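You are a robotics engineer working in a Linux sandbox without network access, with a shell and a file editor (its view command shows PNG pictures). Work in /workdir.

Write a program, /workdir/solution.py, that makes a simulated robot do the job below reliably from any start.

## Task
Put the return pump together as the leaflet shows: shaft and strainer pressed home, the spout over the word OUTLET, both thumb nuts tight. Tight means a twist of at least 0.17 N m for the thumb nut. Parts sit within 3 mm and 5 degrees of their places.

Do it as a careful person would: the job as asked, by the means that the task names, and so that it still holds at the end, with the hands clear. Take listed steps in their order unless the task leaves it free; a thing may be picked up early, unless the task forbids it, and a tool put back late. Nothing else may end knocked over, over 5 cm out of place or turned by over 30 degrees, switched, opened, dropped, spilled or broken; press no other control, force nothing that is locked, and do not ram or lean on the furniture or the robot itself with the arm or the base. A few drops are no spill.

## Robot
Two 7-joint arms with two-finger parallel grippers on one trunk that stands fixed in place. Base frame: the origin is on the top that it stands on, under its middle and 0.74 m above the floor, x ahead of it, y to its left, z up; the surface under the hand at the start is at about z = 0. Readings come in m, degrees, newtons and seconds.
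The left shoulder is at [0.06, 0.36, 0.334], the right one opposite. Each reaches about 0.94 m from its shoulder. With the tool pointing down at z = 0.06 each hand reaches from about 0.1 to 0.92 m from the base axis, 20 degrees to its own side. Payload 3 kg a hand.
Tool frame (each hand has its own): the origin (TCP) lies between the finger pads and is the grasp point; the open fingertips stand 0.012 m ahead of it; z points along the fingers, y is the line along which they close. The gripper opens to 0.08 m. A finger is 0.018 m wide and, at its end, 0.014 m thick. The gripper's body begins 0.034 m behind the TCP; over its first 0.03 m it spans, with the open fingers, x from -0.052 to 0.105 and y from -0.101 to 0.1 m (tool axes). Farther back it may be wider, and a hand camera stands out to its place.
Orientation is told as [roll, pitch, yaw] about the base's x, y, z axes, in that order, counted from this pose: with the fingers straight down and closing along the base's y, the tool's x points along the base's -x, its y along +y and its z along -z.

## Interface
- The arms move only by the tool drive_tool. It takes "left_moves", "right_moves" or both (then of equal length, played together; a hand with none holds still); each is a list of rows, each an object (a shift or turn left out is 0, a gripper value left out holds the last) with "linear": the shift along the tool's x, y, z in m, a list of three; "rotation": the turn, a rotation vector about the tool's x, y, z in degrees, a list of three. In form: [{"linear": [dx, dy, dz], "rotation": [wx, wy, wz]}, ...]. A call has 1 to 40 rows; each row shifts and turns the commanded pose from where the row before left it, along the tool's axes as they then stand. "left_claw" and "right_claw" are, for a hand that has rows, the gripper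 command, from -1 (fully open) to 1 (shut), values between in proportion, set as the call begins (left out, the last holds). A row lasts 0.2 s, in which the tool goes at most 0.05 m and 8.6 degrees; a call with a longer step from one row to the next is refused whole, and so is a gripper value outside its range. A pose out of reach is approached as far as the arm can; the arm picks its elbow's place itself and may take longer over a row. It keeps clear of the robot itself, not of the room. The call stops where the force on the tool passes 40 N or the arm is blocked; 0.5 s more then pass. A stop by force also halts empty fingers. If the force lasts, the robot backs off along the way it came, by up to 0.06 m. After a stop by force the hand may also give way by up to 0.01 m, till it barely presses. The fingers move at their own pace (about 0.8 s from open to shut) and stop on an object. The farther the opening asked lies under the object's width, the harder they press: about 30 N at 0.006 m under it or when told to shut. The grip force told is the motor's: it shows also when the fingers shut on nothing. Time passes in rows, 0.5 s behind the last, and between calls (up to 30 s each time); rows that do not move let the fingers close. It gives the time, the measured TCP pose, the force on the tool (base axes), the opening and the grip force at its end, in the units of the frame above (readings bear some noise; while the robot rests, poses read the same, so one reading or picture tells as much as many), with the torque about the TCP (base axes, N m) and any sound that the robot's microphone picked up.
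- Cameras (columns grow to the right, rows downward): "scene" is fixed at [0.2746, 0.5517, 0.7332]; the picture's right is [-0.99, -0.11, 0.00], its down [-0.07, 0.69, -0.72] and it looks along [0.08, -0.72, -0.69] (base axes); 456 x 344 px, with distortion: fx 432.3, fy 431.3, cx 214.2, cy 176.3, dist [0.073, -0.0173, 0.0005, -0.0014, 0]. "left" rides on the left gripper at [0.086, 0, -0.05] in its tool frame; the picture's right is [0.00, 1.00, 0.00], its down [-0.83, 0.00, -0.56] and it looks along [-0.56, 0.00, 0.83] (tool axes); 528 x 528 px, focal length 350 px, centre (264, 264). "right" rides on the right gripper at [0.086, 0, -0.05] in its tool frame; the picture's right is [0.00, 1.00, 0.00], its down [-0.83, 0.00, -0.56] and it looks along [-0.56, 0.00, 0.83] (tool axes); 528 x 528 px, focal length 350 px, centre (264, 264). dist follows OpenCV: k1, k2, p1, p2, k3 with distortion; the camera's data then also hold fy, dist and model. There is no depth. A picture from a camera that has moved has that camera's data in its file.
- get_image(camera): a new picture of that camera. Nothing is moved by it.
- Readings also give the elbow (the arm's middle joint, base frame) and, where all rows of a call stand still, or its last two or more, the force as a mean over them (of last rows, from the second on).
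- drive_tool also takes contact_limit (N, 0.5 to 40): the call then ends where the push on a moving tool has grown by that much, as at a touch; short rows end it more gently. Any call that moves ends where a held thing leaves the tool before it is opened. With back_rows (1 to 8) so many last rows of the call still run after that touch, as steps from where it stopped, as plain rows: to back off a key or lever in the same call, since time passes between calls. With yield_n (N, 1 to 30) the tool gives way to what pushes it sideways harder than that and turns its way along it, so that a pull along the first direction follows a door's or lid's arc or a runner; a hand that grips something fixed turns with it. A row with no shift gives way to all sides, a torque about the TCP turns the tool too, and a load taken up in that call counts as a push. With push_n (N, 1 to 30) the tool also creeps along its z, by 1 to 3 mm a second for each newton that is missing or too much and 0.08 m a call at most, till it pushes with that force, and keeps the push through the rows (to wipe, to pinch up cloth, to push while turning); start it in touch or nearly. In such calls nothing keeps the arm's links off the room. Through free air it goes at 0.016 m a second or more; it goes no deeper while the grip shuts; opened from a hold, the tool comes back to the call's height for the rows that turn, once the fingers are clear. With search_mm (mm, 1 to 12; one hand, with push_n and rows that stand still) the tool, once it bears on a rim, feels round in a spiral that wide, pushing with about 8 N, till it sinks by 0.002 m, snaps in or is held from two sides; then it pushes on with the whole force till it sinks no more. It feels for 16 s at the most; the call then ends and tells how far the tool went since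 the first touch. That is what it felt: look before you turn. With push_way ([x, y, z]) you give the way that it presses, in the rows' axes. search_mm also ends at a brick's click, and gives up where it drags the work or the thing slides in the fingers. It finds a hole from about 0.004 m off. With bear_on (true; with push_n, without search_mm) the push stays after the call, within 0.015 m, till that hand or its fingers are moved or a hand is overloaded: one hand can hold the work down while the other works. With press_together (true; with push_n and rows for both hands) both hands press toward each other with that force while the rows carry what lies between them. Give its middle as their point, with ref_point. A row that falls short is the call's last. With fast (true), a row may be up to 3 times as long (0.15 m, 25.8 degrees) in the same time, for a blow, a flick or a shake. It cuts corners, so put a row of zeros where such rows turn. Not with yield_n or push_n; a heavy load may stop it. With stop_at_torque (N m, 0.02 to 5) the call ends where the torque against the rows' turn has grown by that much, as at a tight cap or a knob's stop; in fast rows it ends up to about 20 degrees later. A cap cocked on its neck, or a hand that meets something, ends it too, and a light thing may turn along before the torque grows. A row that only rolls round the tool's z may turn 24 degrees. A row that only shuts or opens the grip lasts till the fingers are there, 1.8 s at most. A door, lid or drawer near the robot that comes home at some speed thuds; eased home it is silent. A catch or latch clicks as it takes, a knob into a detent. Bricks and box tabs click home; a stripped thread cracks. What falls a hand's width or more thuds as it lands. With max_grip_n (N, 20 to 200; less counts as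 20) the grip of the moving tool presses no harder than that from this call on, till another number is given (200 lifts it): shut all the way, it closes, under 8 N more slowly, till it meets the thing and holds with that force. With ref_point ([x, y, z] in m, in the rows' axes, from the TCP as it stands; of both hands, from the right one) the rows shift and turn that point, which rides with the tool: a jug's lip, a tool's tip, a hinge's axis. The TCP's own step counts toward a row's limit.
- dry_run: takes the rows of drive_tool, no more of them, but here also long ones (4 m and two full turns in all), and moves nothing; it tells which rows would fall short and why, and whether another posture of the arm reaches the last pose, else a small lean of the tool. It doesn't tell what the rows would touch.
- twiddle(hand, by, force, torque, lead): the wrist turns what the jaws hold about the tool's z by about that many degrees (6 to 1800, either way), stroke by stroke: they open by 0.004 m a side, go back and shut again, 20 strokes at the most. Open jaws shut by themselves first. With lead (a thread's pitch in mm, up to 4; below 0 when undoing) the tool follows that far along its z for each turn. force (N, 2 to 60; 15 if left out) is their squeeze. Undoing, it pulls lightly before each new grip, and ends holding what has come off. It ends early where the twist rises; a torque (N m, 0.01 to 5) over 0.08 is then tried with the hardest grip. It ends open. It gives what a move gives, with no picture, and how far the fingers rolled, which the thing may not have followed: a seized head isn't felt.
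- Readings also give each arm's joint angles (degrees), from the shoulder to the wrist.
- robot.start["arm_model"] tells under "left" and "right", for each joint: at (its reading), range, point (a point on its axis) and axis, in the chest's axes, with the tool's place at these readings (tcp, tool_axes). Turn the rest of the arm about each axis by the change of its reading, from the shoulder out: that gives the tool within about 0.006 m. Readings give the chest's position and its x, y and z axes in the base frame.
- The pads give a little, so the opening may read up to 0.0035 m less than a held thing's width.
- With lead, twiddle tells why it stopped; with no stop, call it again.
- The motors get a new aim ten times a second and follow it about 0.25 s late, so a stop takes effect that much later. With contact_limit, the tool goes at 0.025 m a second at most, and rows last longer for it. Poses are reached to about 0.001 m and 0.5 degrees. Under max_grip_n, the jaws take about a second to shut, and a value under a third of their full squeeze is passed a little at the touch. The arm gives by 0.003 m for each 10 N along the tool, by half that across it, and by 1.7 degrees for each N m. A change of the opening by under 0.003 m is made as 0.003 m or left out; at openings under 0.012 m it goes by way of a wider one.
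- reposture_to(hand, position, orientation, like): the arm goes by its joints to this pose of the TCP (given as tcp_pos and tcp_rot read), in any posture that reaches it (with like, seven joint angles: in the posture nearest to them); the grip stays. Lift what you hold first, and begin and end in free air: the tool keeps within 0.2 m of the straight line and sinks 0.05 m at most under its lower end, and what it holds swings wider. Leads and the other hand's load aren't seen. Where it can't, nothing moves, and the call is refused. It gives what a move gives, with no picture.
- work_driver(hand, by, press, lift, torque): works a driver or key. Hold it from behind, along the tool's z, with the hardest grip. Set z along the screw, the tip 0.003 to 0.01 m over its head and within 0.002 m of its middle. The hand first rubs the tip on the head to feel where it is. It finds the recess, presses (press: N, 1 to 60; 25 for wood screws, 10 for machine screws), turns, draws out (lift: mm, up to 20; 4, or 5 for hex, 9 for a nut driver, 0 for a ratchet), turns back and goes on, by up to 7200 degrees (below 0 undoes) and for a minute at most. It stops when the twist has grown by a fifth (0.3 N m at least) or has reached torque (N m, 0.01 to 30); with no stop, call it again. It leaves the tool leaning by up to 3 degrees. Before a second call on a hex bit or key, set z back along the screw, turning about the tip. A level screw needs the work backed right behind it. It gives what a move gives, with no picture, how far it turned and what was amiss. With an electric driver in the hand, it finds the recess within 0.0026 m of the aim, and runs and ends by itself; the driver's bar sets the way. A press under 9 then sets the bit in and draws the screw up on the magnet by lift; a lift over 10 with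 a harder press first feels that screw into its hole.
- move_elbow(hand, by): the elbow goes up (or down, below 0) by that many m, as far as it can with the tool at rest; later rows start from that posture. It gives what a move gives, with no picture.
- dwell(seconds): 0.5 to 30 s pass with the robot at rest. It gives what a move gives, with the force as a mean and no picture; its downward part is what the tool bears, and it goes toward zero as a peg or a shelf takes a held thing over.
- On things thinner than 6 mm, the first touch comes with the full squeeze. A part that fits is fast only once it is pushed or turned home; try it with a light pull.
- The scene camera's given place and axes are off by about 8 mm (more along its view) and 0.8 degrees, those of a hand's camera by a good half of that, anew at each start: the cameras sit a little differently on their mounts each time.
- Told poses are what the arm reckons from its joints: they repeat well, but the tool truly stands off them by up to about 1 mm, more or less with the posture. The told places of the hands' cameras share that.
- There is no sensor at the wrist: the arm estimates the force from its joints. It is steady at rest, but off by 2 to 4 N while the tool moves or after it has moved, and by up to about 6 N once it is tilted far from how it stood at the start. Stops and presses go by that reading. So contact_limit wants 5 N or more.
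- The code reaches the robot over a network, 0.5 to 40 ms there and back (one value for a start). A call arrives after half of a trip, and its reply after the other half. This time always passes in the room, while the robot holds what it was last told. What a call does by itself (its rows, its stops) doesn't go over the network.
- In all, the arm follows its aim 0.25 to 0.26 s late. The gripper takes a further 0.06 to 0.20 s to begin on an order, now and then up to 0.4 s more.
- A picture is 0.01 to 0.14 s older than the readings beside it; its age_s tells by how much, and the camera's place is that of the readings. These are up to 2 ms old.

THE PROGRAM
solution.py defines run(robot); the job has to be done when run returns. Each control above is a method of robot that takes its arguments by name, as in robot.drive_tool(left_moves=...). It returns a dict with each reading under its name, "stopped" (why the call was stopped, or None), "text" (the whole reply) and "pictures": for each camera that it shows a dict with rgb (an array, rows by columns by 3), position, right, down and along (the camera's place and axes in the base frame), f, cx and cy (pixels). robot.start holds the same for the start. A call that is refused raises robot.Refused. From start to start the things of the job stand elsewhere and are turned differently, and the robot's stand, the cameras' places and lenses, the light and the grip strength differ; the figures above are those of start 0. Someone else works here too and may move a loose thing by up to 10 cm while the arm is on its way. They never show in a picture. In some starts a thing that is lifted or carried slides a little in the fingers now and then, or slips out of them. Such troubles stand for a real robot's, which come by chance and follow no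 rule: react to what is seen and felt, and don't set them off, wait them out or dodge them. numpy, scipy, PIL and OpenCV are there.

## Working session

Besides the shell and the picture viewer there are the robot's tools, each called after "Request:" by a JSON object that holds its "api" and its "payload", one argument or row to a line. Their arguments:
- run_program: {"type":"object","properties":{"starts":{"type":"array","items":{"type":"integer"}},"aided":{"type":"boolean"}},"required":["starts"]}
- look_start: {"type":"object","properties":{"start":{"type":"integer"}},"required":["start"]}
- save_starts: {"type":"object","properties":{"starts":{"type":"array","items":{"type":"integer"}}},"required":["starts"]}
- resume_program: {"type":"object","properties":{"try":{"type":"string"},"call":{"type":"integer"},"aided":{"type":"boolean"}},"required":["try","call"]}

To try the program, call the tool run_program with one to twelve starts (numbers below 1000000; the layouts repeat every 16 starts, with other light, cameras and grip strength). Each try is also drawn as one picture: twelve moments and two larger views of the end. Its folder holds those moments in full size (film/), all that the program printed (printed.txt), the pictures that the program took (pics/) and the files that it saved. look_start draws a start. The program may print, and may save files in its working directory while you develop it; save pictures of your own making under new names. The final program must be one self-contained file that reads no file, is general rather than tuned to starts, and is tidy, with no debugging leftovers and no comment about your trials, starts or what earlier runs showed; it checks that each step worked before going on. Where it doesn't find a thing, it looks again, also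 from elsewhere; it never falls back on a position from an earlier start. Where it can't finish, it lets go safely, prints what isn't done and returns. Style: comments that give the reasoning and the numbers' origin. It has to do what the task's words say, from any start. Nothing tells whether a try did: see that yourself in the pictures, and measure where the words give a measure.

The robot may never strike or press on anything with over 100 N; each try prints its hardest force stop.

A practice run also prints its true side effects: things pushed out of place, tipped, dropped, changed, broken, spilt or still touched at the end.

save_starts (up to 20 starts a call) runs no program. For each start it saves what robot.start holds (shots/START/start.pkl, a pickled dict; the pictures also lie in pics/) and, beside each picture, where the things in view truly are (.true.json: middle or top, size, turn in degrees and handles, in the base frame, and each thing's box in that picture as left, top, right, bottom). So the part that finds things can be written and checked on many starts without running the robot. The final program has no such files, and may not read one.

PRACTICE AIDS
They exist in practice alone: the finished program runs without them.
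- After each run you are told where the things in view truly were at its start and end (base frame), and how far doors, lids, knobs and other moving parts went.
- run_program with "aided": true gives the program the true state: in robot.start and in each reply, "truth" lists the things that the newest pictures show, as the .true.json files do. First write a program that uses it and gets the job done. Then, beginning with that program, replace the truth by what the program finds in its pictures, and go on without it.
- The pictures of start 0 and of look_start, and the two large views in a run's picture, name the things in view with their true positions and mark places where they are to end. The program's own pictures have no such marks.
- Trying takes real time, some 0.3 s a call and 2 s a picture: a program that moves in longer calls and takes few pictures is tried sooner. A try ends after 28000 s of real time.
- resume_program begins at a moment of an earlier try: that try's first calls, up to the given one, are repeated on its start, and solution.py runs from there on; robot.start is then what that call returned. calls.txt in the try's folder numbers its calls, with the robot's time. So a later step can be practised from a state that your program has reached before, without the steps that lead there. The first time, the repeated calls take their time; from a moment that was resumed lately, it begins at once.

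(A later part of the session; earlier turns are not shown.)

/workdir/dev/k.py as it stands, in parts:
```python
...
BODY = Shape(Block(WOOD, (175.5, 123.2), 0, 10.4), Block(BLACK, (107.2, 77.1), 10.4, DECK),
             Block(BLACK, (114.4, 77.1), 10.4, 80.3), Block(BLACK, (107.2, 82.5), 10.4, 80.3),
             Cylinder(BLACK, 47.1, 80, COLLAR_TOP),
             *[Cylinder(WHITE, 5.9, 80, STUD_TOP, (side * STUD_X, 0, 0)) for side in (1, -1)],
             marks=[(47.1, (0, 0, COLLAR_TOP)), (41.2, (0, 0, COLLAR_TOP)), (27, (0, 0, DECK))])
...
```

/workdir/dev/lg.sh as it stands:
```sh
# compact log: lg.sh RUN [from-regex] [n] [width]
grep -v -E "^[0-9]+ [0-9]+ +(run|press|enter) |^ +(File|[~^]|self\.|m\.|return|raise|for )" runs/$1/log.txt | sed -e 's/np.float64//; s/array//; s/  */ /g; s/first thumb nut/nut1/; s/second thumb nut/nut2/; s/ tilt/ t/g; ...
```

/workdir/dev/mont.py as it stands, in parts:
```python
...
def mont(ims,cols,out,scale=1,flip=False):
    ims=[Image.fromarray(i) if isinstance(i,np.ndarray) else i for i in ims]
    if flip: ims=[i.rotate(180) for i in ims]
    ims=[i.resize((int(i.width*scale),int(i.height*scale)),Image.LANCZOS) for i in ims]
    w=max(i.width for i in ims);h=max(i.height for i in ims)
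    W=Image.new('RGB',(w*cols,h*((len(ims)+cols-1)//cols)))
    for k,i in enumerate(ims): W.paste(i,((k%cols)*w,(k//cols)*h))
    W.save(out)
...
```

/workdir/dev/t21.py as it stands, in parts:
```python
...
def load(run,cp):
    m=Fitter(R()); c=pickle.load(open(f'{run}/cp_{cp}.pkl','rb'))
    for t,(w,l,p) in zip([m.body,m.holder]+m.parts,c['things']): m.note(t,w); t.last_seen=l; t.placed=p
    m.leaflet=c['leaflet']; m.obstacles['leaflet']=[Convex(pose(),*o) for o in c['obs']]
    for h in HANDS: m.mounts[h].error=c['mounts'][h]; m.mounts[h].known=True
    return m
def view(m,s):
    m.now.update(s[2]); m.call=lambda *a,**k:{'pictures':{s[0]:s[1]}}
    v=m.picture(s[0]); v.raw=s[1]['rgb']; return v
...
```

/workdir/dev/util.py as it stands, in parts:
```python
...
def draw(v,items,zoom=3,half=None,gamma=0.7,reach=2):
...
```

Request:
{"api": "run_program", "payload": {
  "starts": [3,6,13,15,7,9,14,2],
  "aided": true
}}

```text
start 3: the program ran to its end; ended at 660 s after 344 calls; force stops 1, the hardest at 40 N; side effects: none; picture: runs/044_start3/film.png
truly, at the start (base frame, m): impeller middle [0.294, 0.348, 0.033], turned -131.0 degrees; orange seal ring middle [0.153, 0.472, 0.021], turned -116.0 degrees; blue pump cover middle [0.294, -0.034, 0.021], turned 11.0 degrees; ceramic shaft middle [0.194, 0.555, 0.051], turned -116.0 degrees; thumb nut middle [0.369, -0.19, 0.013], turned 103.0 degrees; thumb nut middle [0.27, -0.142, 0.013], turned 19.0 degrees; intake strainer middle [0.191, -0.249, 0.018], turned 74.0 degrees
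truly, at the end (base frame, m): impeller middle [0.291, 0.18, 0.075], turned -163.0 degrees; orange seal ring middle [0.421, 0.177, 0.018], turned 83.0 degrees; blue pump cover middle [0.294, -0.034, 0.021], turned 11.0 degrees; ceramic shaft middle [0.29, 0.18, 0.071], turned 138.0 degrees; thumb nut middle [0.369, -0.19, 0.013], turned 103.0 degrees; thumb nut middle [0.27, -0.142, 0.013], turned 19.0 degrees; intake strainer middle [0.191, -0.249, 0.018], turned 74.0 degrees; leaflet middle [0.512, 0.311, 0.133], turned -85.0 degrees; pump parts holder middle [0.168, 0.504, 0.014], turned -116.0 degrees
seal ring: it has left the fingers
seal ring: the right hand did not arrive: stopped in row 2 (right hand): the force on the tool passed its limit at 40 N (the readings are from after the stop); the commanded pose is now the measured one
seal ring: no grip on it is in reach
seal ring: no grip on it is in reach
seal ring: no grip on it is in reach
seal ring: no grip on it is in reach
seal ring: no grip on it is in reach
seal ring: no grip on it is in reach
seal ring: no grip on it is in reach
seal ring: no grip on it is in reach
seal ring: no grip on it is in reach
FAILED Trouble('the seal ring could not be fitted')
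['seal ring not fitted', 'cover not fitted', 'first thumb nut not fitted', 'second thumb nut not fitted', 'strainer not fitted', 'first thumb nut not tight', 'second thumb nut not tight']

start 6: the program ran to its end; ended at 1315 s after 900 calls; force stops 0; side effects: none; picture: runs/044_start6/film.png
truly, at the start (base frame, m): impeller middle [0.341, 0.344, 0.033], turned 67.0 degrees; orange seal ring middle [0.109, 0.509, 0.021], turned -74.0 degrees; blue pump cover middle [0.215, -0.058, 0.021], turned 116.0 degrees; ceramic shaft middle [0.084, 0.599, 0.051], turned -74.0 degrees; thumb nut middle [0.368, 0.276, 0.013], turned 126.0 degrees; thumb nut middle [0.339, 0.104, 0.013], turned -36.0 degrees; intake strainer middle [0.109, -0.053, 0.018], turned 175.0 degrees; leaflet middle [0.552, 0.276, 0.133], turned -92.0 degrees; pump parts holder middle [0.099, 0.543, 0.014], turned -74.0 degrees
truly, at the end (base frame, m): blue pump cover middle [0.225, 0.229, 0.109], turned -90.0 degrees; thumb nut middle [0.24, 0.184, 0.111], turned -104.0 degrees; thumb nut middle [0.24, 0.276, 0.111], turned -33.0 degrees; intake strainer middle [0.241, 0.229, 0.138], turned -14.0 degrees; leaflet middle [0.552, 0.276, 0.133], turned -92.0 degrees; pump parts holder middle [0.1, 0.539, 0.014], turned -74.0 degrees
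done

start 13: the program ran to its end; ended at 2197 s after 1516 calls; force stops 1, the hardest at 45 N; side effects: none; picture: runs/044_start13/film.png
truly, at the start (base frame, m): impeller middle [0.258, 0.355, 0.033], turned 124.0 degrees; orange seal ring middle [0.184, 0.492, 0.021], turned -129.0 degrees; blue pump cover middle [0.251, -0.29, 0.021], turned -99.0 degrees; ceramic shaft middle [0.242, 0.565, 0.051], turned -129.0 degrees; thumb nut middle [0.415, 0.064, 0.013], turned 104.0 degrees; intake strainer middle [0.375, -0.112, 0.018], turned 34.0 degrees; leaflet middle [0.591, 0.268, 0.133], turned -97.0 degrees
truly, at the end (base frame, m): impeller middle [0.29, 0.18, 0.074], turned 71.0 degrees; orange seal ring middle [0.29, 0.18, 0.086], turned -148.0 degrees; blue pump cover middle [0.275, 0.18, 0.109], turned -90.0 degrees; ceramic shaft middle [0.29, 0.18, 0.071], turned 154.0 degrees; thumb nut middle [0.29, 0.134, 0.111], turned -149.0 degrees; thumb nut middle [0.29, 0.226, 0.111], turned 64.0 degrees; intake strainer middle [0.606, 0.074, 0.021], turned 131.0 degrees; leaflet middle [0.591, 0.268, 0.133], turned -97.0 degrees
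impeller: the right hand did not arrive: stopped in row 8 (right hand): the held thing left the tool; the commanded pose is now the measured one
second thumb nut: the fingers did not get hold of it
strainer: the right hand did not arrive: stopped in row 3 (right hand): the held thing left the tool; the commanded pose is now the measured one
strainer: no grip on it is in reach
strainer: no grip on it is in reach
strainer: no grip on it is in reach
strainer: no grip on it is in reach
strainer: no grip on it is in reach
strainer: no grip on it is in reach
strainer: no grip on it is in reach
strainer: the strainer was not found
strainer: the left hand did not arrive: stopped in row 3 (left hand): the force on the tool passed its limit at 45 N (the readings are from after the stop); the commanded pose is now the measured one
strainer: no grip on it is in reach
FAILED Trouble('the strainer could not be fitted')
['strainer not fitted']

start 15: the program ran to its end; ended at 1250 s after 858 calls; force stops 0; side effects: none; picture: runs/044_start15/film.png
truly, at the start (base frame, m): orange seal ring middle [0.33, 0.409, 0.021], turned -111.0 degrees; blue pump cover middle [0.408, 0.198, 0.021], turned -141.0 degrees; ceramic shaft middle [0.363, 0.496, 0.051], turned -111.0 degrees; thumb nut middle [0.25, -0.091, 0.013], turned 24.0 degrees; intake strainer middle [0.371, -0.389, 0.018], turned 16.0 degrees; leaflet middle [0.65, 0.101, 0.133], turned -101.0 degrees; pump parts holder middle [0.342, 0.442, 0.014], turned -111.0 degrees
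truly, at the end (base frame, m): orange seal ring middle [0.289, 0.08, 0.086], turned -145.0 degrees; blue pump cover middle [0.275, 0.081, 0.109], turned -90.0 degrees; thumb nut middle [0.29, 0.034, 0.111], turned -159.0 degrees; thumb nut middle [0.29, 0.126, 0.111], turned 107.0 degrees; intake strainer middle [0.291, 0.081, 0.138], turned -28.0 degrees; leaflet middle [0.65, 0.101, 0.133], turned -101.0 degrees; pump parts holder middle [0.345, 0.445, 0.014], turned -111.0 degrees
impeller: the right hand did not arrive: stopped in row 6 (right hand): the held thing left the tool; the commanded pose is now the measured one
first thumb nut: the right hand did not arrive: stopped in row 7 (right hand): the held thing left the tool; the commanded pose is now the measured one
done

start 7: the program ran to its end; ended at 1317 s after 882 calls; force stops 0; side effects: none; picture: runs/044_start7/film.png
truly, at the start (base frame, m): impeller middle [0.28, 0.238, 0.033], turned 44.0 degrees; orange seal ring middle [0.373, 0.315, 0.021], turned -104.0 degrees; blue pump cover middle [0.19, -0.033, 0.021], turned -95.0 degrees; ceramic shaft middle [0.396, 0.405, 0.051], turned -104.0 degrees; thumb nut middle [0.25, -0.134, 0.013], turned 48.0 degrees; thumb nut middle [0.162, 0.083, 0.013], turned 65.0 degrees; intake strainer middle [0.28, -0.051, 0.018], turned -111.0 degrees; leaflet middle [0.518, 0.004, 0.133], turned -73.0 degrees; pump parts holder middle [0.382, 0.349, 0.014], turned -104.0 degrees
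truly, at the end (base frame, m): blue pump cover middle [0.275, 0.08, 0.109], turned -90.0 degrees; thumb nut middle [0.29, 0.126, 0.111], turned -84.0 degrees; thumb nut middle [0.29, 0.034, 0.111], turned -136.0 degrees; intake strainer middle [0.291, 0.08, 0.138], turned -103.0 degrees; leaflet middle [0.518, 0.004, 0.133], turned -73.0 degrees; pump parts holder middle [0.382, 0.349, 0.014], turned -104.0 degrees
done

start 9: the program ran to its end; ended at 1259 s after 850 calls; force stops 0; side effects: none; picture: runs/044_start9/film.png
truly, at the start (base frame, m): impeller middle [0.118, -0.134, 0.033], turned 90.0 degrees; orange seal ring middle [0.166, 0.077, 0.021], turned -77.0 degrees; blue pump cover middle [0.287, -0.634, 0.021], turned -84.0 degrees; ceramic shaft middle [0.144, 0.168, 0.051], turned -77.0 degrees; thumb nut middle [0.423, -0.126, 0.013], turned -90.0 degrees; thumb nut middle [0.24, -0.372, 0.013], turned -4.0 degrees; intake strainer middle [0.372, -0.494, 0.018], turned 12.0 degrees; leaflet middle [0.653, -0.169, 0.133], turned -100.0 degrees
truly, at the end (base frame, m): impeller middle [0.29, -0.221, 0.075], turned 105.0 degrees; blue pump cover middle [0.274, -0.219, 0.109], turned -90.0 degrees; ceramic shaft middle [0.29, -0.22, 0.071], turned -41.0 degrees; thumb nut middle [0.29, -0.266, 0.111], turned -153.0 degrees; thumb nut middle [0.29, -0.174, 0.111], turned 146.0 degrees; intake strainer middle [0.29, -0.22, 0.138], turned 30.0 degrees; leaflet middle [0.653, -0.169, 0.133], turned -100.0 degrees; pump parts holder middle [0.157, 0.111, 0.014], turned -76.0 degrees
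done

start 14: the program ran to its end; ended at 1283 s after 890 calls; force stops 0; side effects: none; picture: runs/044_start14/film.png
truly, at the start (base frame, m): impeller middle [0.215, -0.104, 0.033], turned -82.0 degrees; orange seal ring middle [0.216, 0.179, 0.021], turned -57.0 degrees; blue pump cover middle [0.394, -0.188, 0.021], turned 44.0 degrees; thumb nut middle [0.397, -0.052, 0.013], turned -42.0 degrees; thumb nut middle [0.131, -0.234, 0.013], turned -83.0 degrees; intake strainer middle [0.266, -0.349, 0.018], turned -121.0 degrees; leaflet middle [0.608, -0.141, 0.133], turned -92.0 degrees
truly, at the end (base frame, m): blue pump cover middle [0.275, -0.019, 0.109], turned -90.0 degrees; thumb nut middle [0.29, 0.026, 0.111], turned 102.0 degrees; thumb nut middle [0.29, -0.066, 0.111], turned 180.0 degrees; intake strainer middle [0.291, -0.019, 0.138], turned 22.0 degrees; pump parts holder middle [0.197, 0.209, 0.014], turned -57.0 degrees; leaflet middle [0.608, -0.141, 0.133], turned -92.0 degrees
done

start 2: the program ran to its end; ended at 784 s after 394 calls; force stops 0; side effects: none; picture: runs/044_start2/film.png
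truly, at the start (base frame, m): impeller middle [0.207, 0.318, 0.033], turned 159.0 degrees; orange seal ring middle [0.353, 0.368, 0.021], turned -109.0 degrees; ceramic shaft middle [0.384, 0.456, 0.051], turned -109.0 degrees; thumb nut middle [0.24, -0.003, 0.013], turned 83.0 degrees; thumb nut middle [0.084, -0.039, 0.013], turned 64.0 degrees; intake strainer middle [0.373, -0.022, 0.018], turned 35.0 degrees; leaflet middle [0.62, 0.069, 0.133], turned -95.0 degrees; pump parts holder middle [0.365, 0.401, 0.014], turned -109.0 degrees
truly, at the end (base frame, m): impeller middle [0.176, 0.36, 0.016], turned -8.0 degrees; orange seal ring middle [0.353, 0.368, 0.021], turned -109.0 degrees; ceramic shaft middle [0.29, 0.18, 0.071], turned -154.0 degrees; thumb nut middle [0.24, -0.003, 0.013], turned 83.0 degrees; thumb nut middle [0.084, -0.039, 0.013], turned 64.0 degrees; intake strainer middle [0.373, -0.022, 0.018], turned 35.0 degrees; pump parts holder middle [0.365, 0.401, 0.014], turned -109.0 degrees
impeller: the right hand did not arrive: stopped in row 7 (right hand): the held thing left the tool; the commanded pose is now the measured one
impeller: no grip on it is in reach
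impeller: no grip on it is in reach
impeller: no grip on it is in reach
impeller: no grip on it is in reach
impeller: no grip on it is in reach
impeller: no grip on it is in reach
impeller: no grip on it is in reach
impeller: no grip on it is in reach
impeller: no grip on it is in reach
impeller: no grip on it is in reach
FAILED Trouble('the impeller could not be fitted')
['impeller not fitted', 'seal ring not fitted', 'cover not fitted', 'first thumb nut not fitted', 'second thumb nut not fitted', 'strainer not fitted', 'first thumb nut not tight', 'second thumb nut not tight']
```

```bash
cd /workdir; sh dev/lg.sh 044_start3 "CHECKPOINT 1" 40 230; echo; sh dev/lg.sh 044_start2 "CHECKPOINT 0" 22 200
```

```text
198 324 CHECKPOINT 1 cpu 49
198 324 PLAN seal ring [152.3 471.5 20.9] ((8.5), 'left', 'tilt', 45, 'camera up', 'w', 5, '', '', ([289.6, 179.5, 113.3]))
206 358 refit seal ring 0.99 est [152.4 471.3 20.9] t 0.0 | err [0.6 0.7 0.1] t 0 z [0.019, 0.023] shot 27
209 361 refit seal ring 0.99 est [152.8 471.6 21. ] t 0.0 | err [0.2 0.4 0. ] t 0 z [0.019, 0.023] shot 28
210 366 ! left [163.1 496.8 29.6] F ('inst', [0.1, -0.1, -1.2]) T 0.1 gap 0.0165 stopped in row 21 (left hand): the force on the tool changed by as much as was asked; the 
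211 367 shut left 0.0034 [163.2 496.9 29.7]
214 371 TAKE gap 0.0031
218 376 TROUBLE seal ring it has left the fingers ['mount', 'carry']
220 379 ! left [347.9 171.2 290.3] F [-1.69, -1.53, -2.65] T -0.15 gap 0.0801 thud 
221 379 onpump seal ring 1 0.55 [-0.1 0.1 -0.1] est [289.7 179.6 90.2] t 0.1 | err [106.3 -33.6 -88.2] t 180 z [0.0, 0.004] shot 29
221 379 suspect est [395. 145.9 2.1] t 0.0 | err [ 1. 0.1 -0.1] t 180 z [0.0, 0.004] shot 29
234 400 refit seal ring 1.0 est [395.7 145.6 2.1] t 0.0 | err [ 0.3 0.4 -0.1] t 180 z [0.0, 0.004] shot 31
234 400 INSPECT seal ring est [395.7 145.6 2.1] t 0.0 | err [ 0.3 0.4 -0.1] t 180 z [0.0, 0.004] shot 31
234 400 PLAN seal ring [395.7 145.6 2.1] ((5.7), 'right', 'tilt', 15, 'camera down', 'w', 5, 'sink', '', ([289.6, 179.5, 113.3]))
240 411 refit seal ring 1.0 est [395.9 145.8 2.1] t 0.0 | err [ 0.1 0.2 -0.1] t 180 z [0.0, 0.004] shot 32
243 413 refit seal ring 1.0 est [395.6 145.5 1.7] t 0.0 | err [0.4 0.5 0.3] t 180 z [0.0, 0.004] shot 33
245 420 ! right [402.3 119.8 14.5] F ('inst', [0.7, -1.6, 1.0]) T 0.26 gap 0.0162 stopped in row 7 (right hand): the force on the tool changed by as much as was asked; the 
247 422 shut right 0.0036 [402.6 119.7 14.9]
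248 422 ! right [402.3 120.1 16.6] F ('inst', [1.3, -1.3, 0.5]) T 0.11 gap 0.0022 stopped in row 2 (right hand): the force on the tool passed its limit at 40 N (the reading 
248 422 TAKE gap 0.0022
248 422 TROUBLE seal ring the right hand did not arrive: stopped in row 2 (right hand): the force on the tool passed its limit at 40 N (the readings are from after the stop); the commanded pose is now the measured one ['take', 'ta
252 428 ! right [373.2 136.8 291.5] F [-0.06, -0.59, -1.92] T -0.05 gap 0.0792 thud 
253 428 onpump seal ring 1 0.56 [-0. 0. -0.2] est [289.6 179.5 88.1] t 0.3 | err [131.4 -2.5 -70.1] t 142 z [-0.005, 0.041] shot 34
253 428 suspect est [425.6 176.3 2.1] t 0.0 | err [-4.6 0.7 15.9] t 142 z [-0.005, 0.041] shot 34
260 435 refit seal ring 0.46 est [426.6 176.6 2.2] t 0.0 | err [-5.6 0.4 15.8] t 142 z [-0.005, 0.041] shot 36
260 435 INSPECT seal ring est [421.1 176. 18.6] t 36.5 | err [-0.1 1. -0.6] t 142 z [-0.005, 0.041] shot 36
260 435 PLAN seal ring [421.1 176. 18.6] None
260 435 TROUBLE seal ring no grip on it is in reach ['reach']
263 455 onpump seal ring 1 0.58 [-0.1 0.1 -0.2] est [289.6 179.6 89.1] t 0.4 | err [131.4 -2.6 -71.1] t 142 z [-0.005, 0.041] shot 37
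263 455 suspect est [425.7 175.5 2.1] t 0.0 | err [-4.7 1.5 15.9] t 142 z [-0.005, 0.041] shot 37
270 461 refit seal ring 0.46 est [426.5 176.7 2.2] t 0.0 | err [-5.5 0.3 15.8] t 142 z [-0.005, 0.041] shot 39
270 461 INSPECT seal ring est [421.1 176. 18.4] t 36.2 | err [-0.1 1. -0.4] t 142 z [-0.005, 0.041] shot 39
270 461 PLAN seal ring [421.1 176. 18.4] None
270 461 TROUBLE seal ring no grip on it is in reach ['reach']
273 482 onpump seal ring 1 0.54 [-0.1 0.1 -0.2] est [289.6 179.6 89.2] t 0.3 | err [131.4 -2.6 -71.2] t 142 z [-0.005, 0.041] shot 40
273 482 suspect est [425.6 175.6 2.1] t 0.0 | err [-4.6 1.4 15.9] t 142 z [-0.005, 0.041] shot 40
280 488 refit seal ring 0.44 est [426.5 176.6 2.2] t 0.0 | err [-5.5 0.4 15.8] t 142 z [-0.005, 0.041] shot 42
280 488 INSPECT seal ring est [421.1 175.9 18.3] t 36.5 | err [-0.1 1.1 -0.3] t 142 z [-0.005, 0.041] shot 42
280 488 PLAN seal ring [421.1 175.9 18.3] None
280 488 TROUBLE seal ring no grip on it is in reach ['reach']

139 239 CHECKPOINT 0 cpu 47
139 239 PLAN impeller [206.4 318.3 33.2] ((2.2), 'right', 'tilt', 30, 'camera down', 'w', 38, '', '', ([289.9, 180.5, 43.6]))
150 263 refit impeller 0.76 est [205.7 318.2 33.3] t 0.0 | err [ 1.3 -0.2 -0.3] t 0 z [0.0, 0.066] shot 23
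153 265 refit impeller 0.73 est [205.5 318.3 33.8] t 0.0 | err [ 1.5 -0.3 -0.8] t 0 z [0.0, 0.066] shot 24
155 271 shut right 0.0374 [205.5 318.1 65.8]
158 274 ! right [205.5 318. 137.6] F ('inst', [1.7, 1.4, -2.5]) T 0.06 gap 0.0 stopped in row 7 (right hand): the held thing left the tool; the commanded pose is now the 
158 274 TAKE gap 0.0
158 274 TROUBLE impeller the right hand did not arrive: stopped in row 7 (right hand): the held thing left the tool; the commanded pose is now the measured one ['take', 'take', 'withdraw', 'glide']
167 291 onpump impeller 1 0.2 [ 0. -0. -0.] est [289.9 180.5 83.6] t 0.2 | err [-113.9 179.5 -67.6] t 82 z [-0.006, 0.039] shot 25
167 291 suspect est [176.5 360.4 17.1] t 82.0 | err [-0.5 -0.4 -1.1] t 82 z [-0.006, 0.039] shot 25
180 320 refit impeller 0.75 est [176.7 361.1 17.1] t 81.7 | err [-0.7 -1.1 -1.1] t 82 z [-0.006, 0.039] shot 27
180 320 INSPECT impeller est [176.7 361.1 17.1] t 81.7 | err [-0.7 -1.1 -1.1] t 82 z [-0.006, 0.039] shot 27
180 320 PLAN impeller [176.7 361.1 17.1] None
180 320 TROUBLE impeller no grip on it is in reach ['reach']
189 341 onpump impeller 1 0.28 [-0. -0. -0.] est [289.9 180.5 79.6] t 0.1 | err [-113.9 179.5 -63.6] t 82 z [-0.006, 0.039] shot 28
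189 341 suspect est [176.5 360.3 17.1] t 82.0 | err [-0.5 -0.3 -1.1] t 82 z [-0.006, 0.039] shot 28
203 368 refit impeller 0.76 est [176.5 361.1 17. ] t 81.8 | err [-0.5 -1.1 -1. ] t 82 z [-0.006, 0.039] shot 30
203 368 INSPECT impeller est [176.5 361.1 17. ] t 81.8 | err [-0.5 -1.1 -1. ] t 82 z [-0.006, 0.039] shot 30
203 368 PLAN impeller [176.5 361.1 17. ] None
203 368 TROUBLE impeller no grip on it is in reach ['reach']
212 389 onpump impeller 1 0.29 [-0. 0. -0.] est [289.9 180.5 79.6] t 0.0 | err [-113.9 179.5 -63.6] t 82 z [-0.006, 0.039] shot 31
212 389 suspect est [176.1 360.2 17.1] t 82.9 | err [-0.1 -0.2 -1.1] t 82 z [-0.006, 0.039] shot 31
```

```bash
cd /workdir && sh dev/lg.sh 044_start13 "CHECKPOINT t2" 50 210; cat runs/044_start3/calls.txt | sed -n '200,232p' | cut -c1-200
```

```text
839 1267 CHECKPOINT t2 cpu 105
839 1267 PLAN strainer [ 376. -110.9 17.7] ((2.3), 'right', 'tilt', 60, 'camera down', 'w', 36, '', '', ([291. , 180.4, 116.2]))
842 1271 refit strainer 0.94 est [ 376.1 -111.3 17.7] t 89.2 | err [-1.1 -0.7 0.3] t 90 z [0.0, 0.036] shot 66
845 1272 refit strainer 0.91 est [ 376.1 -111.3 17.7] t 89.0 | err [-1.1 -0.7 0.3] t 90 z [0.0, 0.036] shot 67
847 1279 shut right 0.0353 [ 384.6 -105.8 17.6]
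850 1282 TAKE gap 0.0353
852 1284 ! right [378.5 -75.5 121.1] F ('inst', [1.9, -1.5, -0.1]) T -0.18 gap 0.0 stopped in row 3 (right hand): the held thing left the tool; the commanded pose is now the 
852 1284 TROUBLE strainer the right hand did not arrive: stopped in row 3 (right hand): the held thing left the tool; the commanded pose is now the measured one ['mount', 'carry', 'go', 'travel', 'leg', 'glide'
855 1287 onpump strainer 1 0.0 [ 0. 0. -0.] est [291. 180.4 137.9] t 0.0 | err [ 315. -106.4 -116.9] t 90 z [-0.001, 0.044] shot 68
855 1287 suspect est [298.6 109. 17.7] t 89.9 | err [307.4 -35. 3.3] t 90 z [-0.001, 0.044] shot 68
863 1296 refit strainer 0.58 est [297.6 109.1 17.7] t 90.0 | err [308.4 -35.1 3.3] t 90 z [-0.001, 0.044] shot 70
863 1296 INSPECT strainer est [297.6 109.1 17.7] t 90.0 | err [308.4 -35.1 3.3] t 90 z [-0.001, 0.044] shot 70
863 1296 PLAN strainer [297.6 109.1 17.7] None
863 1296 TROUBLE strainer no grip on it is in reach ['reach']
866 1308 onpump strainer 1 0.25 [-0.3 -0.2 0.2] est [290.8 180.6 138.1] t 0.2 | err [ 315.2 -106.6 -117.1] t 90 z [-0.001, 0.044] shot 71
866 1308 suspect est [314.4 137.5 101.3] t 90.3 | err [291.6 -63.5 -80.3] t 90 z [-0.001, 0.044] shot 71
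872 1315 refit strainer 0.35 est [315.4 139. 101.3] t 91.2 | err [290.6 -65. -80.3] t 90 z [-0.001, 0.044] shot 73
872 1315 INSPECT strainer False shot 73
872 1315 suspect est [259. 109.5 17.7] t 89.9 | err [347. -35.5 3.3] t 90 z [-0.001, 0.044] shot 73
880 1323 refit strainer 0.5 est [255.9 109.1 17.9] t 90.5 | err [350.1 -35.1 3.1] t 90 z [-0.001, 0.044] shot 75
880 1323 INSPECT strainer False shot 75
880 1323 suspect est [314.2 115.9 17.8] t 89.8 | err [291.8 -41.9 3.2] t 90 z [-0.001, 0.044] shot 75
888 1330 refit strainer 0.5 est [314.8 117.7 17.8] t 90.1 | err [291.2 -43.7 3.2] t 90 z [-0.001, 0.044] shot 77
888 1330 INSPECT strainer False shot 77
891 1333 onpump strainer 1 0.06 [ 0.1 0.1 -0.2] est [291. 180.2 137.7] t 0.1 | err [ 315. -106.2 -116.7] t 90 z [-0.001, 0.044] shot 78
891 1333 suspect est [312.6 109.2 17.7] t 90.0 | err [293.4 -35.2 3.3] t 90 z [-0.001, 0.044] shot 78
898 1339 refit strainer 0.55 est [313.5 109.3 17.9] t 89.9 | err [292.5 -35.3 3.1] t 90 z [-0.001, 0.044] shot 80
898 1339 INSPECT strainer est [313.5 109.3 17.9] t 89.9 | err [292.5 -35.3 3.1] t 90 z [-0.001, 0.044] shot 80
898 1339 PLAN strainer [313.5 109.3 17.9] None
898 1339 TROUBLE strainer no grip on it is in reach ['reach']
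902 1352 onpump strainer 1 0.19 [-0.3 -0. 0.1] est [291. 180.6 139. ] t 0.2 | err [ 315. -106.6 -118. ] t 90 z [-0.001, 0.044] shot 81
902 1352 suspect est [253.5 109.3 17.8] t 90.5 | err [352.5 -35.3 3.2] t 90 z [-0.001, 0.044] shot 81
910 1361 refit strainer 0.45 est [254.6 109. 17.9] t 90.3 | err [351.4 -35. 3.1] t 90 z [-0.001, 0.044] shot 83
910 1361 INSPECT strainer False shot 83
910 1361 suspect est [311.2 145.3 101.3] t 90.1 | err [294.8 -71.3 -80.3] t 90 z [-0.001, 0.044] shot 83
917 1368 refit strainer 0.21 est [308.8 148.2 101.3] t 90.1 | err [297.2 -74.2 -80.3] t 90 z [-0.001, 0.044] shot 85
917 1368 INSPECT strainer False shot 85
917 1368 suspect est [312.7 108.9 17.8] t 90.0 | err [293.3 -34.9 3.2] t 90 z [-0.001, 0.044] shot 85
924 1374 refit strainer 0.34 est [314.3 110.2 17.8] t 89.8 | err [291.7 -36.2 3.2] t 90 z [-0.001, 0.044] shot 87
924 1374 INSPECT strainer False shot 87
927 1376 onpump strainer 1 0.0 [-0.1 0.1 0. ] est [291.1 180.5 139.9] t 0.0 | err [ 314.9 -106.5 -118.9] t 90 z [-0.001, 0.044] shot 88
927 1376 suspect est [314.3 109.2 17.7] t 90.0 | err [291.7 -35.2 3.3] t 90 z [-0.001, 0.044] shot 88
934 1384 refit strainer 0.53 est [313.7 109.2 17.9] t 89.6 | err [292.3 -35.2 3.1] t 90 z [-0.001, 0.044] shot 90
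934 1384 INSPECT strainer False shot 90
934 1384 suspect est [344.7 204. 17.7] t 90.0 | err [ 261.3 -130. 3.3] t 90 z [-0.001, 0.044] shot 90
943 1393 refit strainer 0.42 est [346.3 204.1 17.7] t 90.0 | err [ 259.7 -130.1 3.3] t 90 z [-0.001, 0.044] shot 92
943 1393 INSPECT strainer False shot 92
943 1393 suspect est [344. 228.1 17.7] t 89.9 | err [ 262. -154.1 3.3] t 90 z [-0.001, 0.044] shot 92
950 1399 refit strainer 0.23 est [342.3 228.1 17.8] t 89.9 | err [ 263.7 -154.1 3.2] t 90 z [-0.001, 0.044] shot 94
950 1399 INSPECT strainer False shot 94
200 346.9 s reposture_to
201 350.0 s reposture_to
202 351.7 s reposture_to
203 354.5 s reposture_to
204 357.2 s reposture_to
205 358.5 s drive_tool
206 358.5 s get_image
207 358.5 s dry_run
208 360.6 s drive_tool
209 360.6 s get_image
210 365.7 s drive_tool
211 366.8 s drive_tool
212 367.9 s drive_tool
213 367.9 s dry_run
214 370.9 s drive_tool
215 371.0 s dry_run
216 375.7 s drive_tool
217 375.7 s dry_run
218 376.4 s drive_tool
219 377.9 s reposture_to
220 379.2 s drive_tool
221 379.2 s get_image
222 381.6 s reposture_to
223 384.1 s reposture_to
224 385.9 s reposture_to
225 388.9 s reposture_to
226 390.8 s reposture_to
227 392.6 s reposture_to
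228 394.1 s reposture_to
229 395.9 s drive_tool
230 395.9 s get_image
231 397.4 s reposture_to
232 399.0 s reposture_to
```

```bash
cd /workdir && sh dev/lg.sh 044_start13 "was not found" 400 200 | grep -E "PLAN|TAKE|shut|TROUBLE|!|INSPECT strainer est" | head -14; for s in 13 15; do echo == $s; sh dev/lg.sh 044_start$s "CHECKPOINT 0" 400 200 | awk '/CHECKPOINT 1/{exit} {print}' | grep -v -E "^[0-9]+ [0-9]+ ! (enter|press)"; done
```

```text
1418 2053 TROUBLE strainer the strainer was not found ['find']
1477 2113 INSPECT strainer est [260.5 115.9 24.1] t 96.6 | err [345.5 -41.9 -3.1] t 90 z [-0.001, 0.044] shot 214
1477 2113 PLAN strainer [260.5 115.9 24.1] ((11.3), 'left', 'tilt', 144, 'camera up', 'w', 65, '', 'relay', ([ 320. , -141.7, 17.8]))
1493 2156 shut left 0.0157 [251.3 109.7 35.1]
1494 2158 ! left [244.9 107.7 36. ] F ('inst', [-15.3, -3.5, 2.4]) T 0.21 gap 0.0021 stopped in row 3 (left hand): the force on the tool passed its limit at 45 N (the readings 
1494 2158 TAKE gap 0.0021
1494 2158 TROUBLE strainer the left hand did not arrive: stopped in row 3 (left hand): the force on the tool passed its limit at 45 N (the readings are from after the stop); the commanded pose is now 
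1512 2185 INSPECT strainer est [259.8 115.8 26.4] t 95.5 | err [346.2 -41.8 -5.4] t 90 z [-0.001, 0.044] shot 219
1512 2185 PLAN strainer [259.8 115.8 26.4] None
1512 2185 TROUBLE strainer no grip on it is in reach ['reach']
== 13
137 231 CHECKPOINT 0 cpu 48
137 231 PLAN impeller [259.1 356.2 32.8] ((1.4), 'right', 'tilt', 15, 'camera down', 'w', 38, '', '', ([291. , 180.4, 43. ]))
147 253 refit impeller 0.64 est [258.8 355.7 32.9] t 0.0 | err [-0.8 -0.7 0.1] t 0 z [0.0, 0.066] shot 23
147 253 refit seal ring 0.86 est [185. 492.5 21.1] t 0.0 | err [-1. -0.5 -0.1] t 0 z [0.019, 0.023] shot 23
150 254 refit impeller 0.62 est [258.7 355.6 33.1] t 0.0 | err [-0.7 -0.6 -0.1] t 0 z [0.0, 0.066] shot 24
152 260 shut right 0.0374 [258.7 355.8 64.9]
155 263 ! right [258.7 355.5 147.8] F ('inst', [0.1, 2.8, 0.3]) T -0.18 gap 0.0 stopped in row 8 (right hand): the held thing left the tool; the commanded pose is now the 
155 263 TAKE gap 0.0
155 263 TROUBLE impeller the right hand did not arrive: stopped in row 8 (right hand): the held thing left the tool; the commanded pose is now the measured one ['take', 'take', 'withdraw', 'glide']
164 280 onpump impeller 1 0.25 [-0.1 0. 0.2] est [291. 180.1 77.2] t 0.6 | err [-32. 175.9 -44.2] t 0 z [0.0, 0.066] shot 25
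164 280 suspect est [258.7 355.6 32.5] t 0.0 | err [0.3 0.4 0.5] t 0 z [0.0, 0.066] shot 25
178 308 refit impeller 0.87 est [259.3 356.6 33.2] t 0.0 | err [-0.3 -0.6 -0.2] t 0 z [0.0, 0.066] shot 27
178 308 INSPECT impeller est [259.3 356.6 33.2] t 0.0 | err [-0.3 -0.6 -0.2] t 0 z [0.0, 0.066] shot 27
178 308 PLAN impeller [259.3 356.6 33.2] ((1.4), 'right', 'tilt', 15, 'camera down', 'w', 38, '', '', ([291. , 180.4, 43. ]))
182 313 refit impeller 0.82 est [259.2 356.9 33.2] t 0.0 | err [-0.2 -0.9 -0.2] t 0 z [0.0, 0.066] shot 28
182 313 refit seal ring 0.82 est [184.7 492.4 21.1] t 0.0 | err [-0.7 -0.4 -0.1] t 0 z [0.019, 0.023] shot 28
185 314 refit impeller 0.77 est [258.9 357.4 33.4] t 0.0 | err [ 0.1 -1.4 -0.4] t 0 z [0.0, 0.066] shot 29
187 321 shut right 0.0374 [259.3 357. 65. ]
190 324 TAKE gap 0.0374
198 331 inhand 1 0.66 est [291.8 181.4 156.5] t 0.6 | err [-0.8 -0.4 -0.5] t 1 z [0.122, 0.189] moved(tool) [-0.4 -0.6 -0.5] [-0.5 0.1 0.1] pump [0.1 0.5 0.2] shot 30
210 348 ENTER True aside [0. 0.] F [-2.4 0.5 10.8] level 107.5 off [0.9 0.5]
232 387 PRESS True level 41.8
237 392 onpump impeller 1 0.94 [ 0.1 0.3 -0.3] est [291.3 180.6 74.7] t 0.7 | err [-1.3 -0.6 -0.7] t 1 z [0.041, 0.107] shot 31
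== 15
139 234 CHECKPOINT 0 cpu 47
139 234 PLAN impeller [108. 229.3 32.5] ((2.8), 'right', 'tilt', 30, 'camera down', 'w', 38, '', '', ([290.5, 79.9, 42.8]))
148 253 refit impeller 0.57 est [108. 230.7 32.7] t 0.0 | err [-0. -1.7 0.3] t 0 z [0.0, 0.066] shot 23
151 254 refit impeller 0.52 est [108.2 230.3 33.3] t 0.0 | err [-0.2 -1.3 -0.3] t 0 z [0.0, 0.066] shot 24
153 260 shut right 0.0362 [108.8 229.8 65. ]
156 264 TAKE gap 0.0362
158 266 ! right [167.4 213.4 172.6] F ('inst', [-1.8, 0.6, -0.3]) T 0.01 gap 0.0 stopped in row 6 (right hand): the held thing left the tool; the commanded pose is now the thud 
158 266 TROUBLE impeller the right hand did not arrive: stopped in row 6 (right hand): the held thing left the tool; the commanded pose is now the measured one ['mount', 'carry', 'go', 'travel', 'leg'
162 271 onpump impeller 1 0.28 [-0. -0. 0.1] est [290.7 79.8 77. ] t 0.5 | err [-138.7 139.2 -44. ] t 0 z [0.0, 0.066] shot 25
162 271 suspect est [152.8 219.6 32.5] t 0.0 | err [-0.8 -0.6 0.5] t 0 z [0.0, 0.066] shot 25
171 287 refit impeller 0.84 est [152.4 219.6 33.3] t 0.0 | err [-0.4 -0.6 -0.3] t 0 z [0.0, 0.066] shot 27
171 287 INSPECT impeller est [152.4 219.6 33.3] t 0.0 | err [-0.4 -0.6 -0.3] t 0 z [0.0, 0.066] shot 27
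171 287 PLAN impeller [152.4 219.6 33.3] ((1.2), 'right', 'tilt', 15, 'camera down', 'w', 38, '', '', ([290.5, 79.9, 42.8]))
175 294 refit impeller 0.82 est [152.1 219.9 33.4] t 0.0 | err [-0.1 -0.9 -0.4] t 0 z [0.0, 0.066] shot 28
178 296 refit impeller 0.76 est [152.4 220. 33.6] t 0.0 | err [-0.4 -1. -0.6] t 0 z [0.0, 0.066] shot 29
180 302 shut right 0.0368 [152.8 220. 64.6]
183 305 TAKE gap 0.0368
191 311 inhand 1 0.71 est [291.3 80. 156.7] t 0.5 | err [-1.3 -0. -0.7] t 0 z [0.123, 0.189] moved(tool) [ 0.5 -0.7 -0.8] [-0. 0.6 0. ] pump [ 0.9 -0. 0.4] shot 30
200 323 ENTER True aside [0. 0.] F [-1.3 -0.5 6.8] level 108.0 off [0.3 0.1]
220 359 PRESS True level 42.7
225 363 onpump impeller 1 0.94 [-0.4 -0.2 0.3] est [290.4 80.1 75.1] t 0.5 | err [-0.4 -0.1 -0.1] t 1 z [0.042, 0.108] shot 31
```

```bash
cd /workdir && grep -h -E "ENTER" runs/044_*/log.txt | awk '{print $4}' | sort | uniq -c; for s in 3 6 13 15 7 9 14; do echo == $s; grep -E "ENTER|PLAN|TROUBLE|crack|pop" runs/044_start$s/log.txt | sed -e 's/np.float64//; s/array//; s/  */ /g; s/first thumb nut/nut1/; s/second thumb nut/nut2/' | awk '/PLAN/{printf "\n%s:",$4; next} /ENTER/{sub(/.*ENTER /,""); sub(/ F .*level/," L"); sub(/ off.*/,""); printf " | %s",$0; next} {printf " !! %s", substr($0,1,70)}' | cut -c1-260 | head -14; echo; done
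```

```text
     11 False
     45 True
== 3

shaft: | True aside [0. 0.] L 37.4
impeller: | True aside [0. 0.] L 108.2
seal: !! 218 376 TROUBLE seal ring it has left the fingers ['mount', 'carry']
seal: !! 248 422 TROUBLE seal ring the right hand did not arrive: stopped in ro
seal: !! 260 435 TROUBLE seal ring no grip on it is in reach ['reach']
seal: !! 270 461 TROUBLE seal ring no grip on it is in reach ['reach']
seal: !! 280 488 TROUBLE seal ring no grip on it is in reach ['reach']
seal: !! 290 514 TROUBLE seal ring no grip on it is in reach ['reach']
seal: !! 300 540 TROUBLE seal ring no grip on it is in reach ['reach']
seal: !! 310 566 TROUBLE seal ring no grip on it is in reach ['reach']
seal: !! 320 588 TROUBLE seal ring no grip on it is in reach ['reach']
seal: !! 330 614 TROUBLE seal ring no grip on it is in reach ['reach']
seal: !! 340 639 TROUBLE seal ring no grip on it is in reach ['reach']

== 6

shaft: | True aside [0. 0.] L 37.1
impeller: | True aside [0. 0.] L 107.4
seal: | True aside [0. 0.] L 113.4
cover: | True aside [0. 0.] L 89.3
nut1:
nut1: | False aside [-3. -1.7] L 102.7 | True aside [0. 0.] L 97.4
nut2:
nut2: | False aside [-3. -1.8] L 102.9 | True aside [0. 0.] L 97.6
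strainer:
strainer:
strainer: | True aside [0. 0.] L 122.9

== 13

shaft: | True aside [0. 0.] L 36.8
impeller: !! 155 263 TROUBLE impeller the right hand did not arrive: stopped in row
impeller: | True aside [0. 0.] L 107.5
seal: | True aside [0. 0.] L 113.2
cover: | True aside [0. 0.] L 89.2
nut1:
nut1: | False aside [ 3. -1.7] L 102.7 | True aside [0. 0.] L 98.4
nut2: !! 506 832 TROUBLE nut2 the fingers did not get hold of it ['take', 'take
nut2:
nut2: | False aside [-3.5 -0. ] L 103.2 | True aside [0. 0.] L 97.7
strainer: !! 852 1284 TROUBLE strainer the right hand did not arrive: stopped in ro
strainer: !! 863 1296 TROUBLE strainer no grip on it is in reach ['reach']
strainer: !! 898 1339 TROUBLE strainer no grip on it is in reach ['reach']

== 15

shaft: | True aside [0. 0.] L 37.4
impeller: !! 158 266 TROUBLE impeller the right hand did not arrive: stopped in row
impeller: | True aside [0. 0.] L 108.0
seal: | True aside [0. 0.] L 112.6
cover: | True aside [0. 0.] L 88.9
nut1:
nut1: !! 344 547 TROUBLE nut1 the right hand did not arrive: stopped in row 7 (
nut1: | False aside [ 3. -1.7] L 102.9 | True aside [0. 0.] L 100.0
nut2: | False aside [-3.5 -0. ] L 103.0 | True aside [0. 0.] L 98.4
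strainer: | True aside [0. 0.] L 123.3

== 7

shaft: | True aside [0. 0.] L 37.0
impeller: | True aside [0. 0.] L 108.3
seal: | True aside [0. 0.] L 113.7
cover: | True aside [0. 0.] L 89.3
nut1:
nut1: | True aside [-3. -1.7] L 98.5 | True aside [0. 0.] L 98.7
nut2:
nut2: | False aside [-3. -1.8] L 103.2 | True aside [0. 0.] L 97.7
strainer:
strainer: | True aside [0. 0.] L 123.6

== 9

shaft: | True aside [0. 0.] L 37.2
impeller: | True aside [0. 0.] L 107.2
seal: | True aside [0. 0.] L 113.3
cover: | True aside [0. 0.] L 88.9
nut1:
nut1:
nut1: | False aside [ 3. -1.7] L 102.6 | True aside [0. 0.] L 98.5
nut2: | False aside [-3. -1.7] L 102.8 | True aside [0. 0.] L 98.2
strainer: | True aside [0. 0.] L 122.7

== 14

shaft: | True aside [0. 0.] L 37.2
impeller: | True aside [0. 0.] L 107.9
seal: | True aside [0. 0.] L 113.6
cover: | True aside [0. 0.] L 89.1
nut1:
nut1: | False aside [3.5 0. ] L 102.8 | True aside [0. 0.] L 98.2
nut2:
nut2:
nut2: | False aside [-3.5 -0. ] L 104.0 | True aside [0. 0.] L 97.7
strainer:
strainer: | True aside [0. 0.] L 123.0
```

```bash
cd /workdir/dev && python - <<'E'
from t21 import *
run='../runs/044_start13'; S=pickle.load(open(run+'/shots.pkl','rb')); m=load(run,'t2'); ims=[]
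for i in (69,70,79,80,213,214):
    v=view(m,S[i]); ims.append(draw(v,[(BODY,m.body.where)],500,half=200))
mont(ims,3,'../pics/m.png')
E
```

```text
(no output)
```

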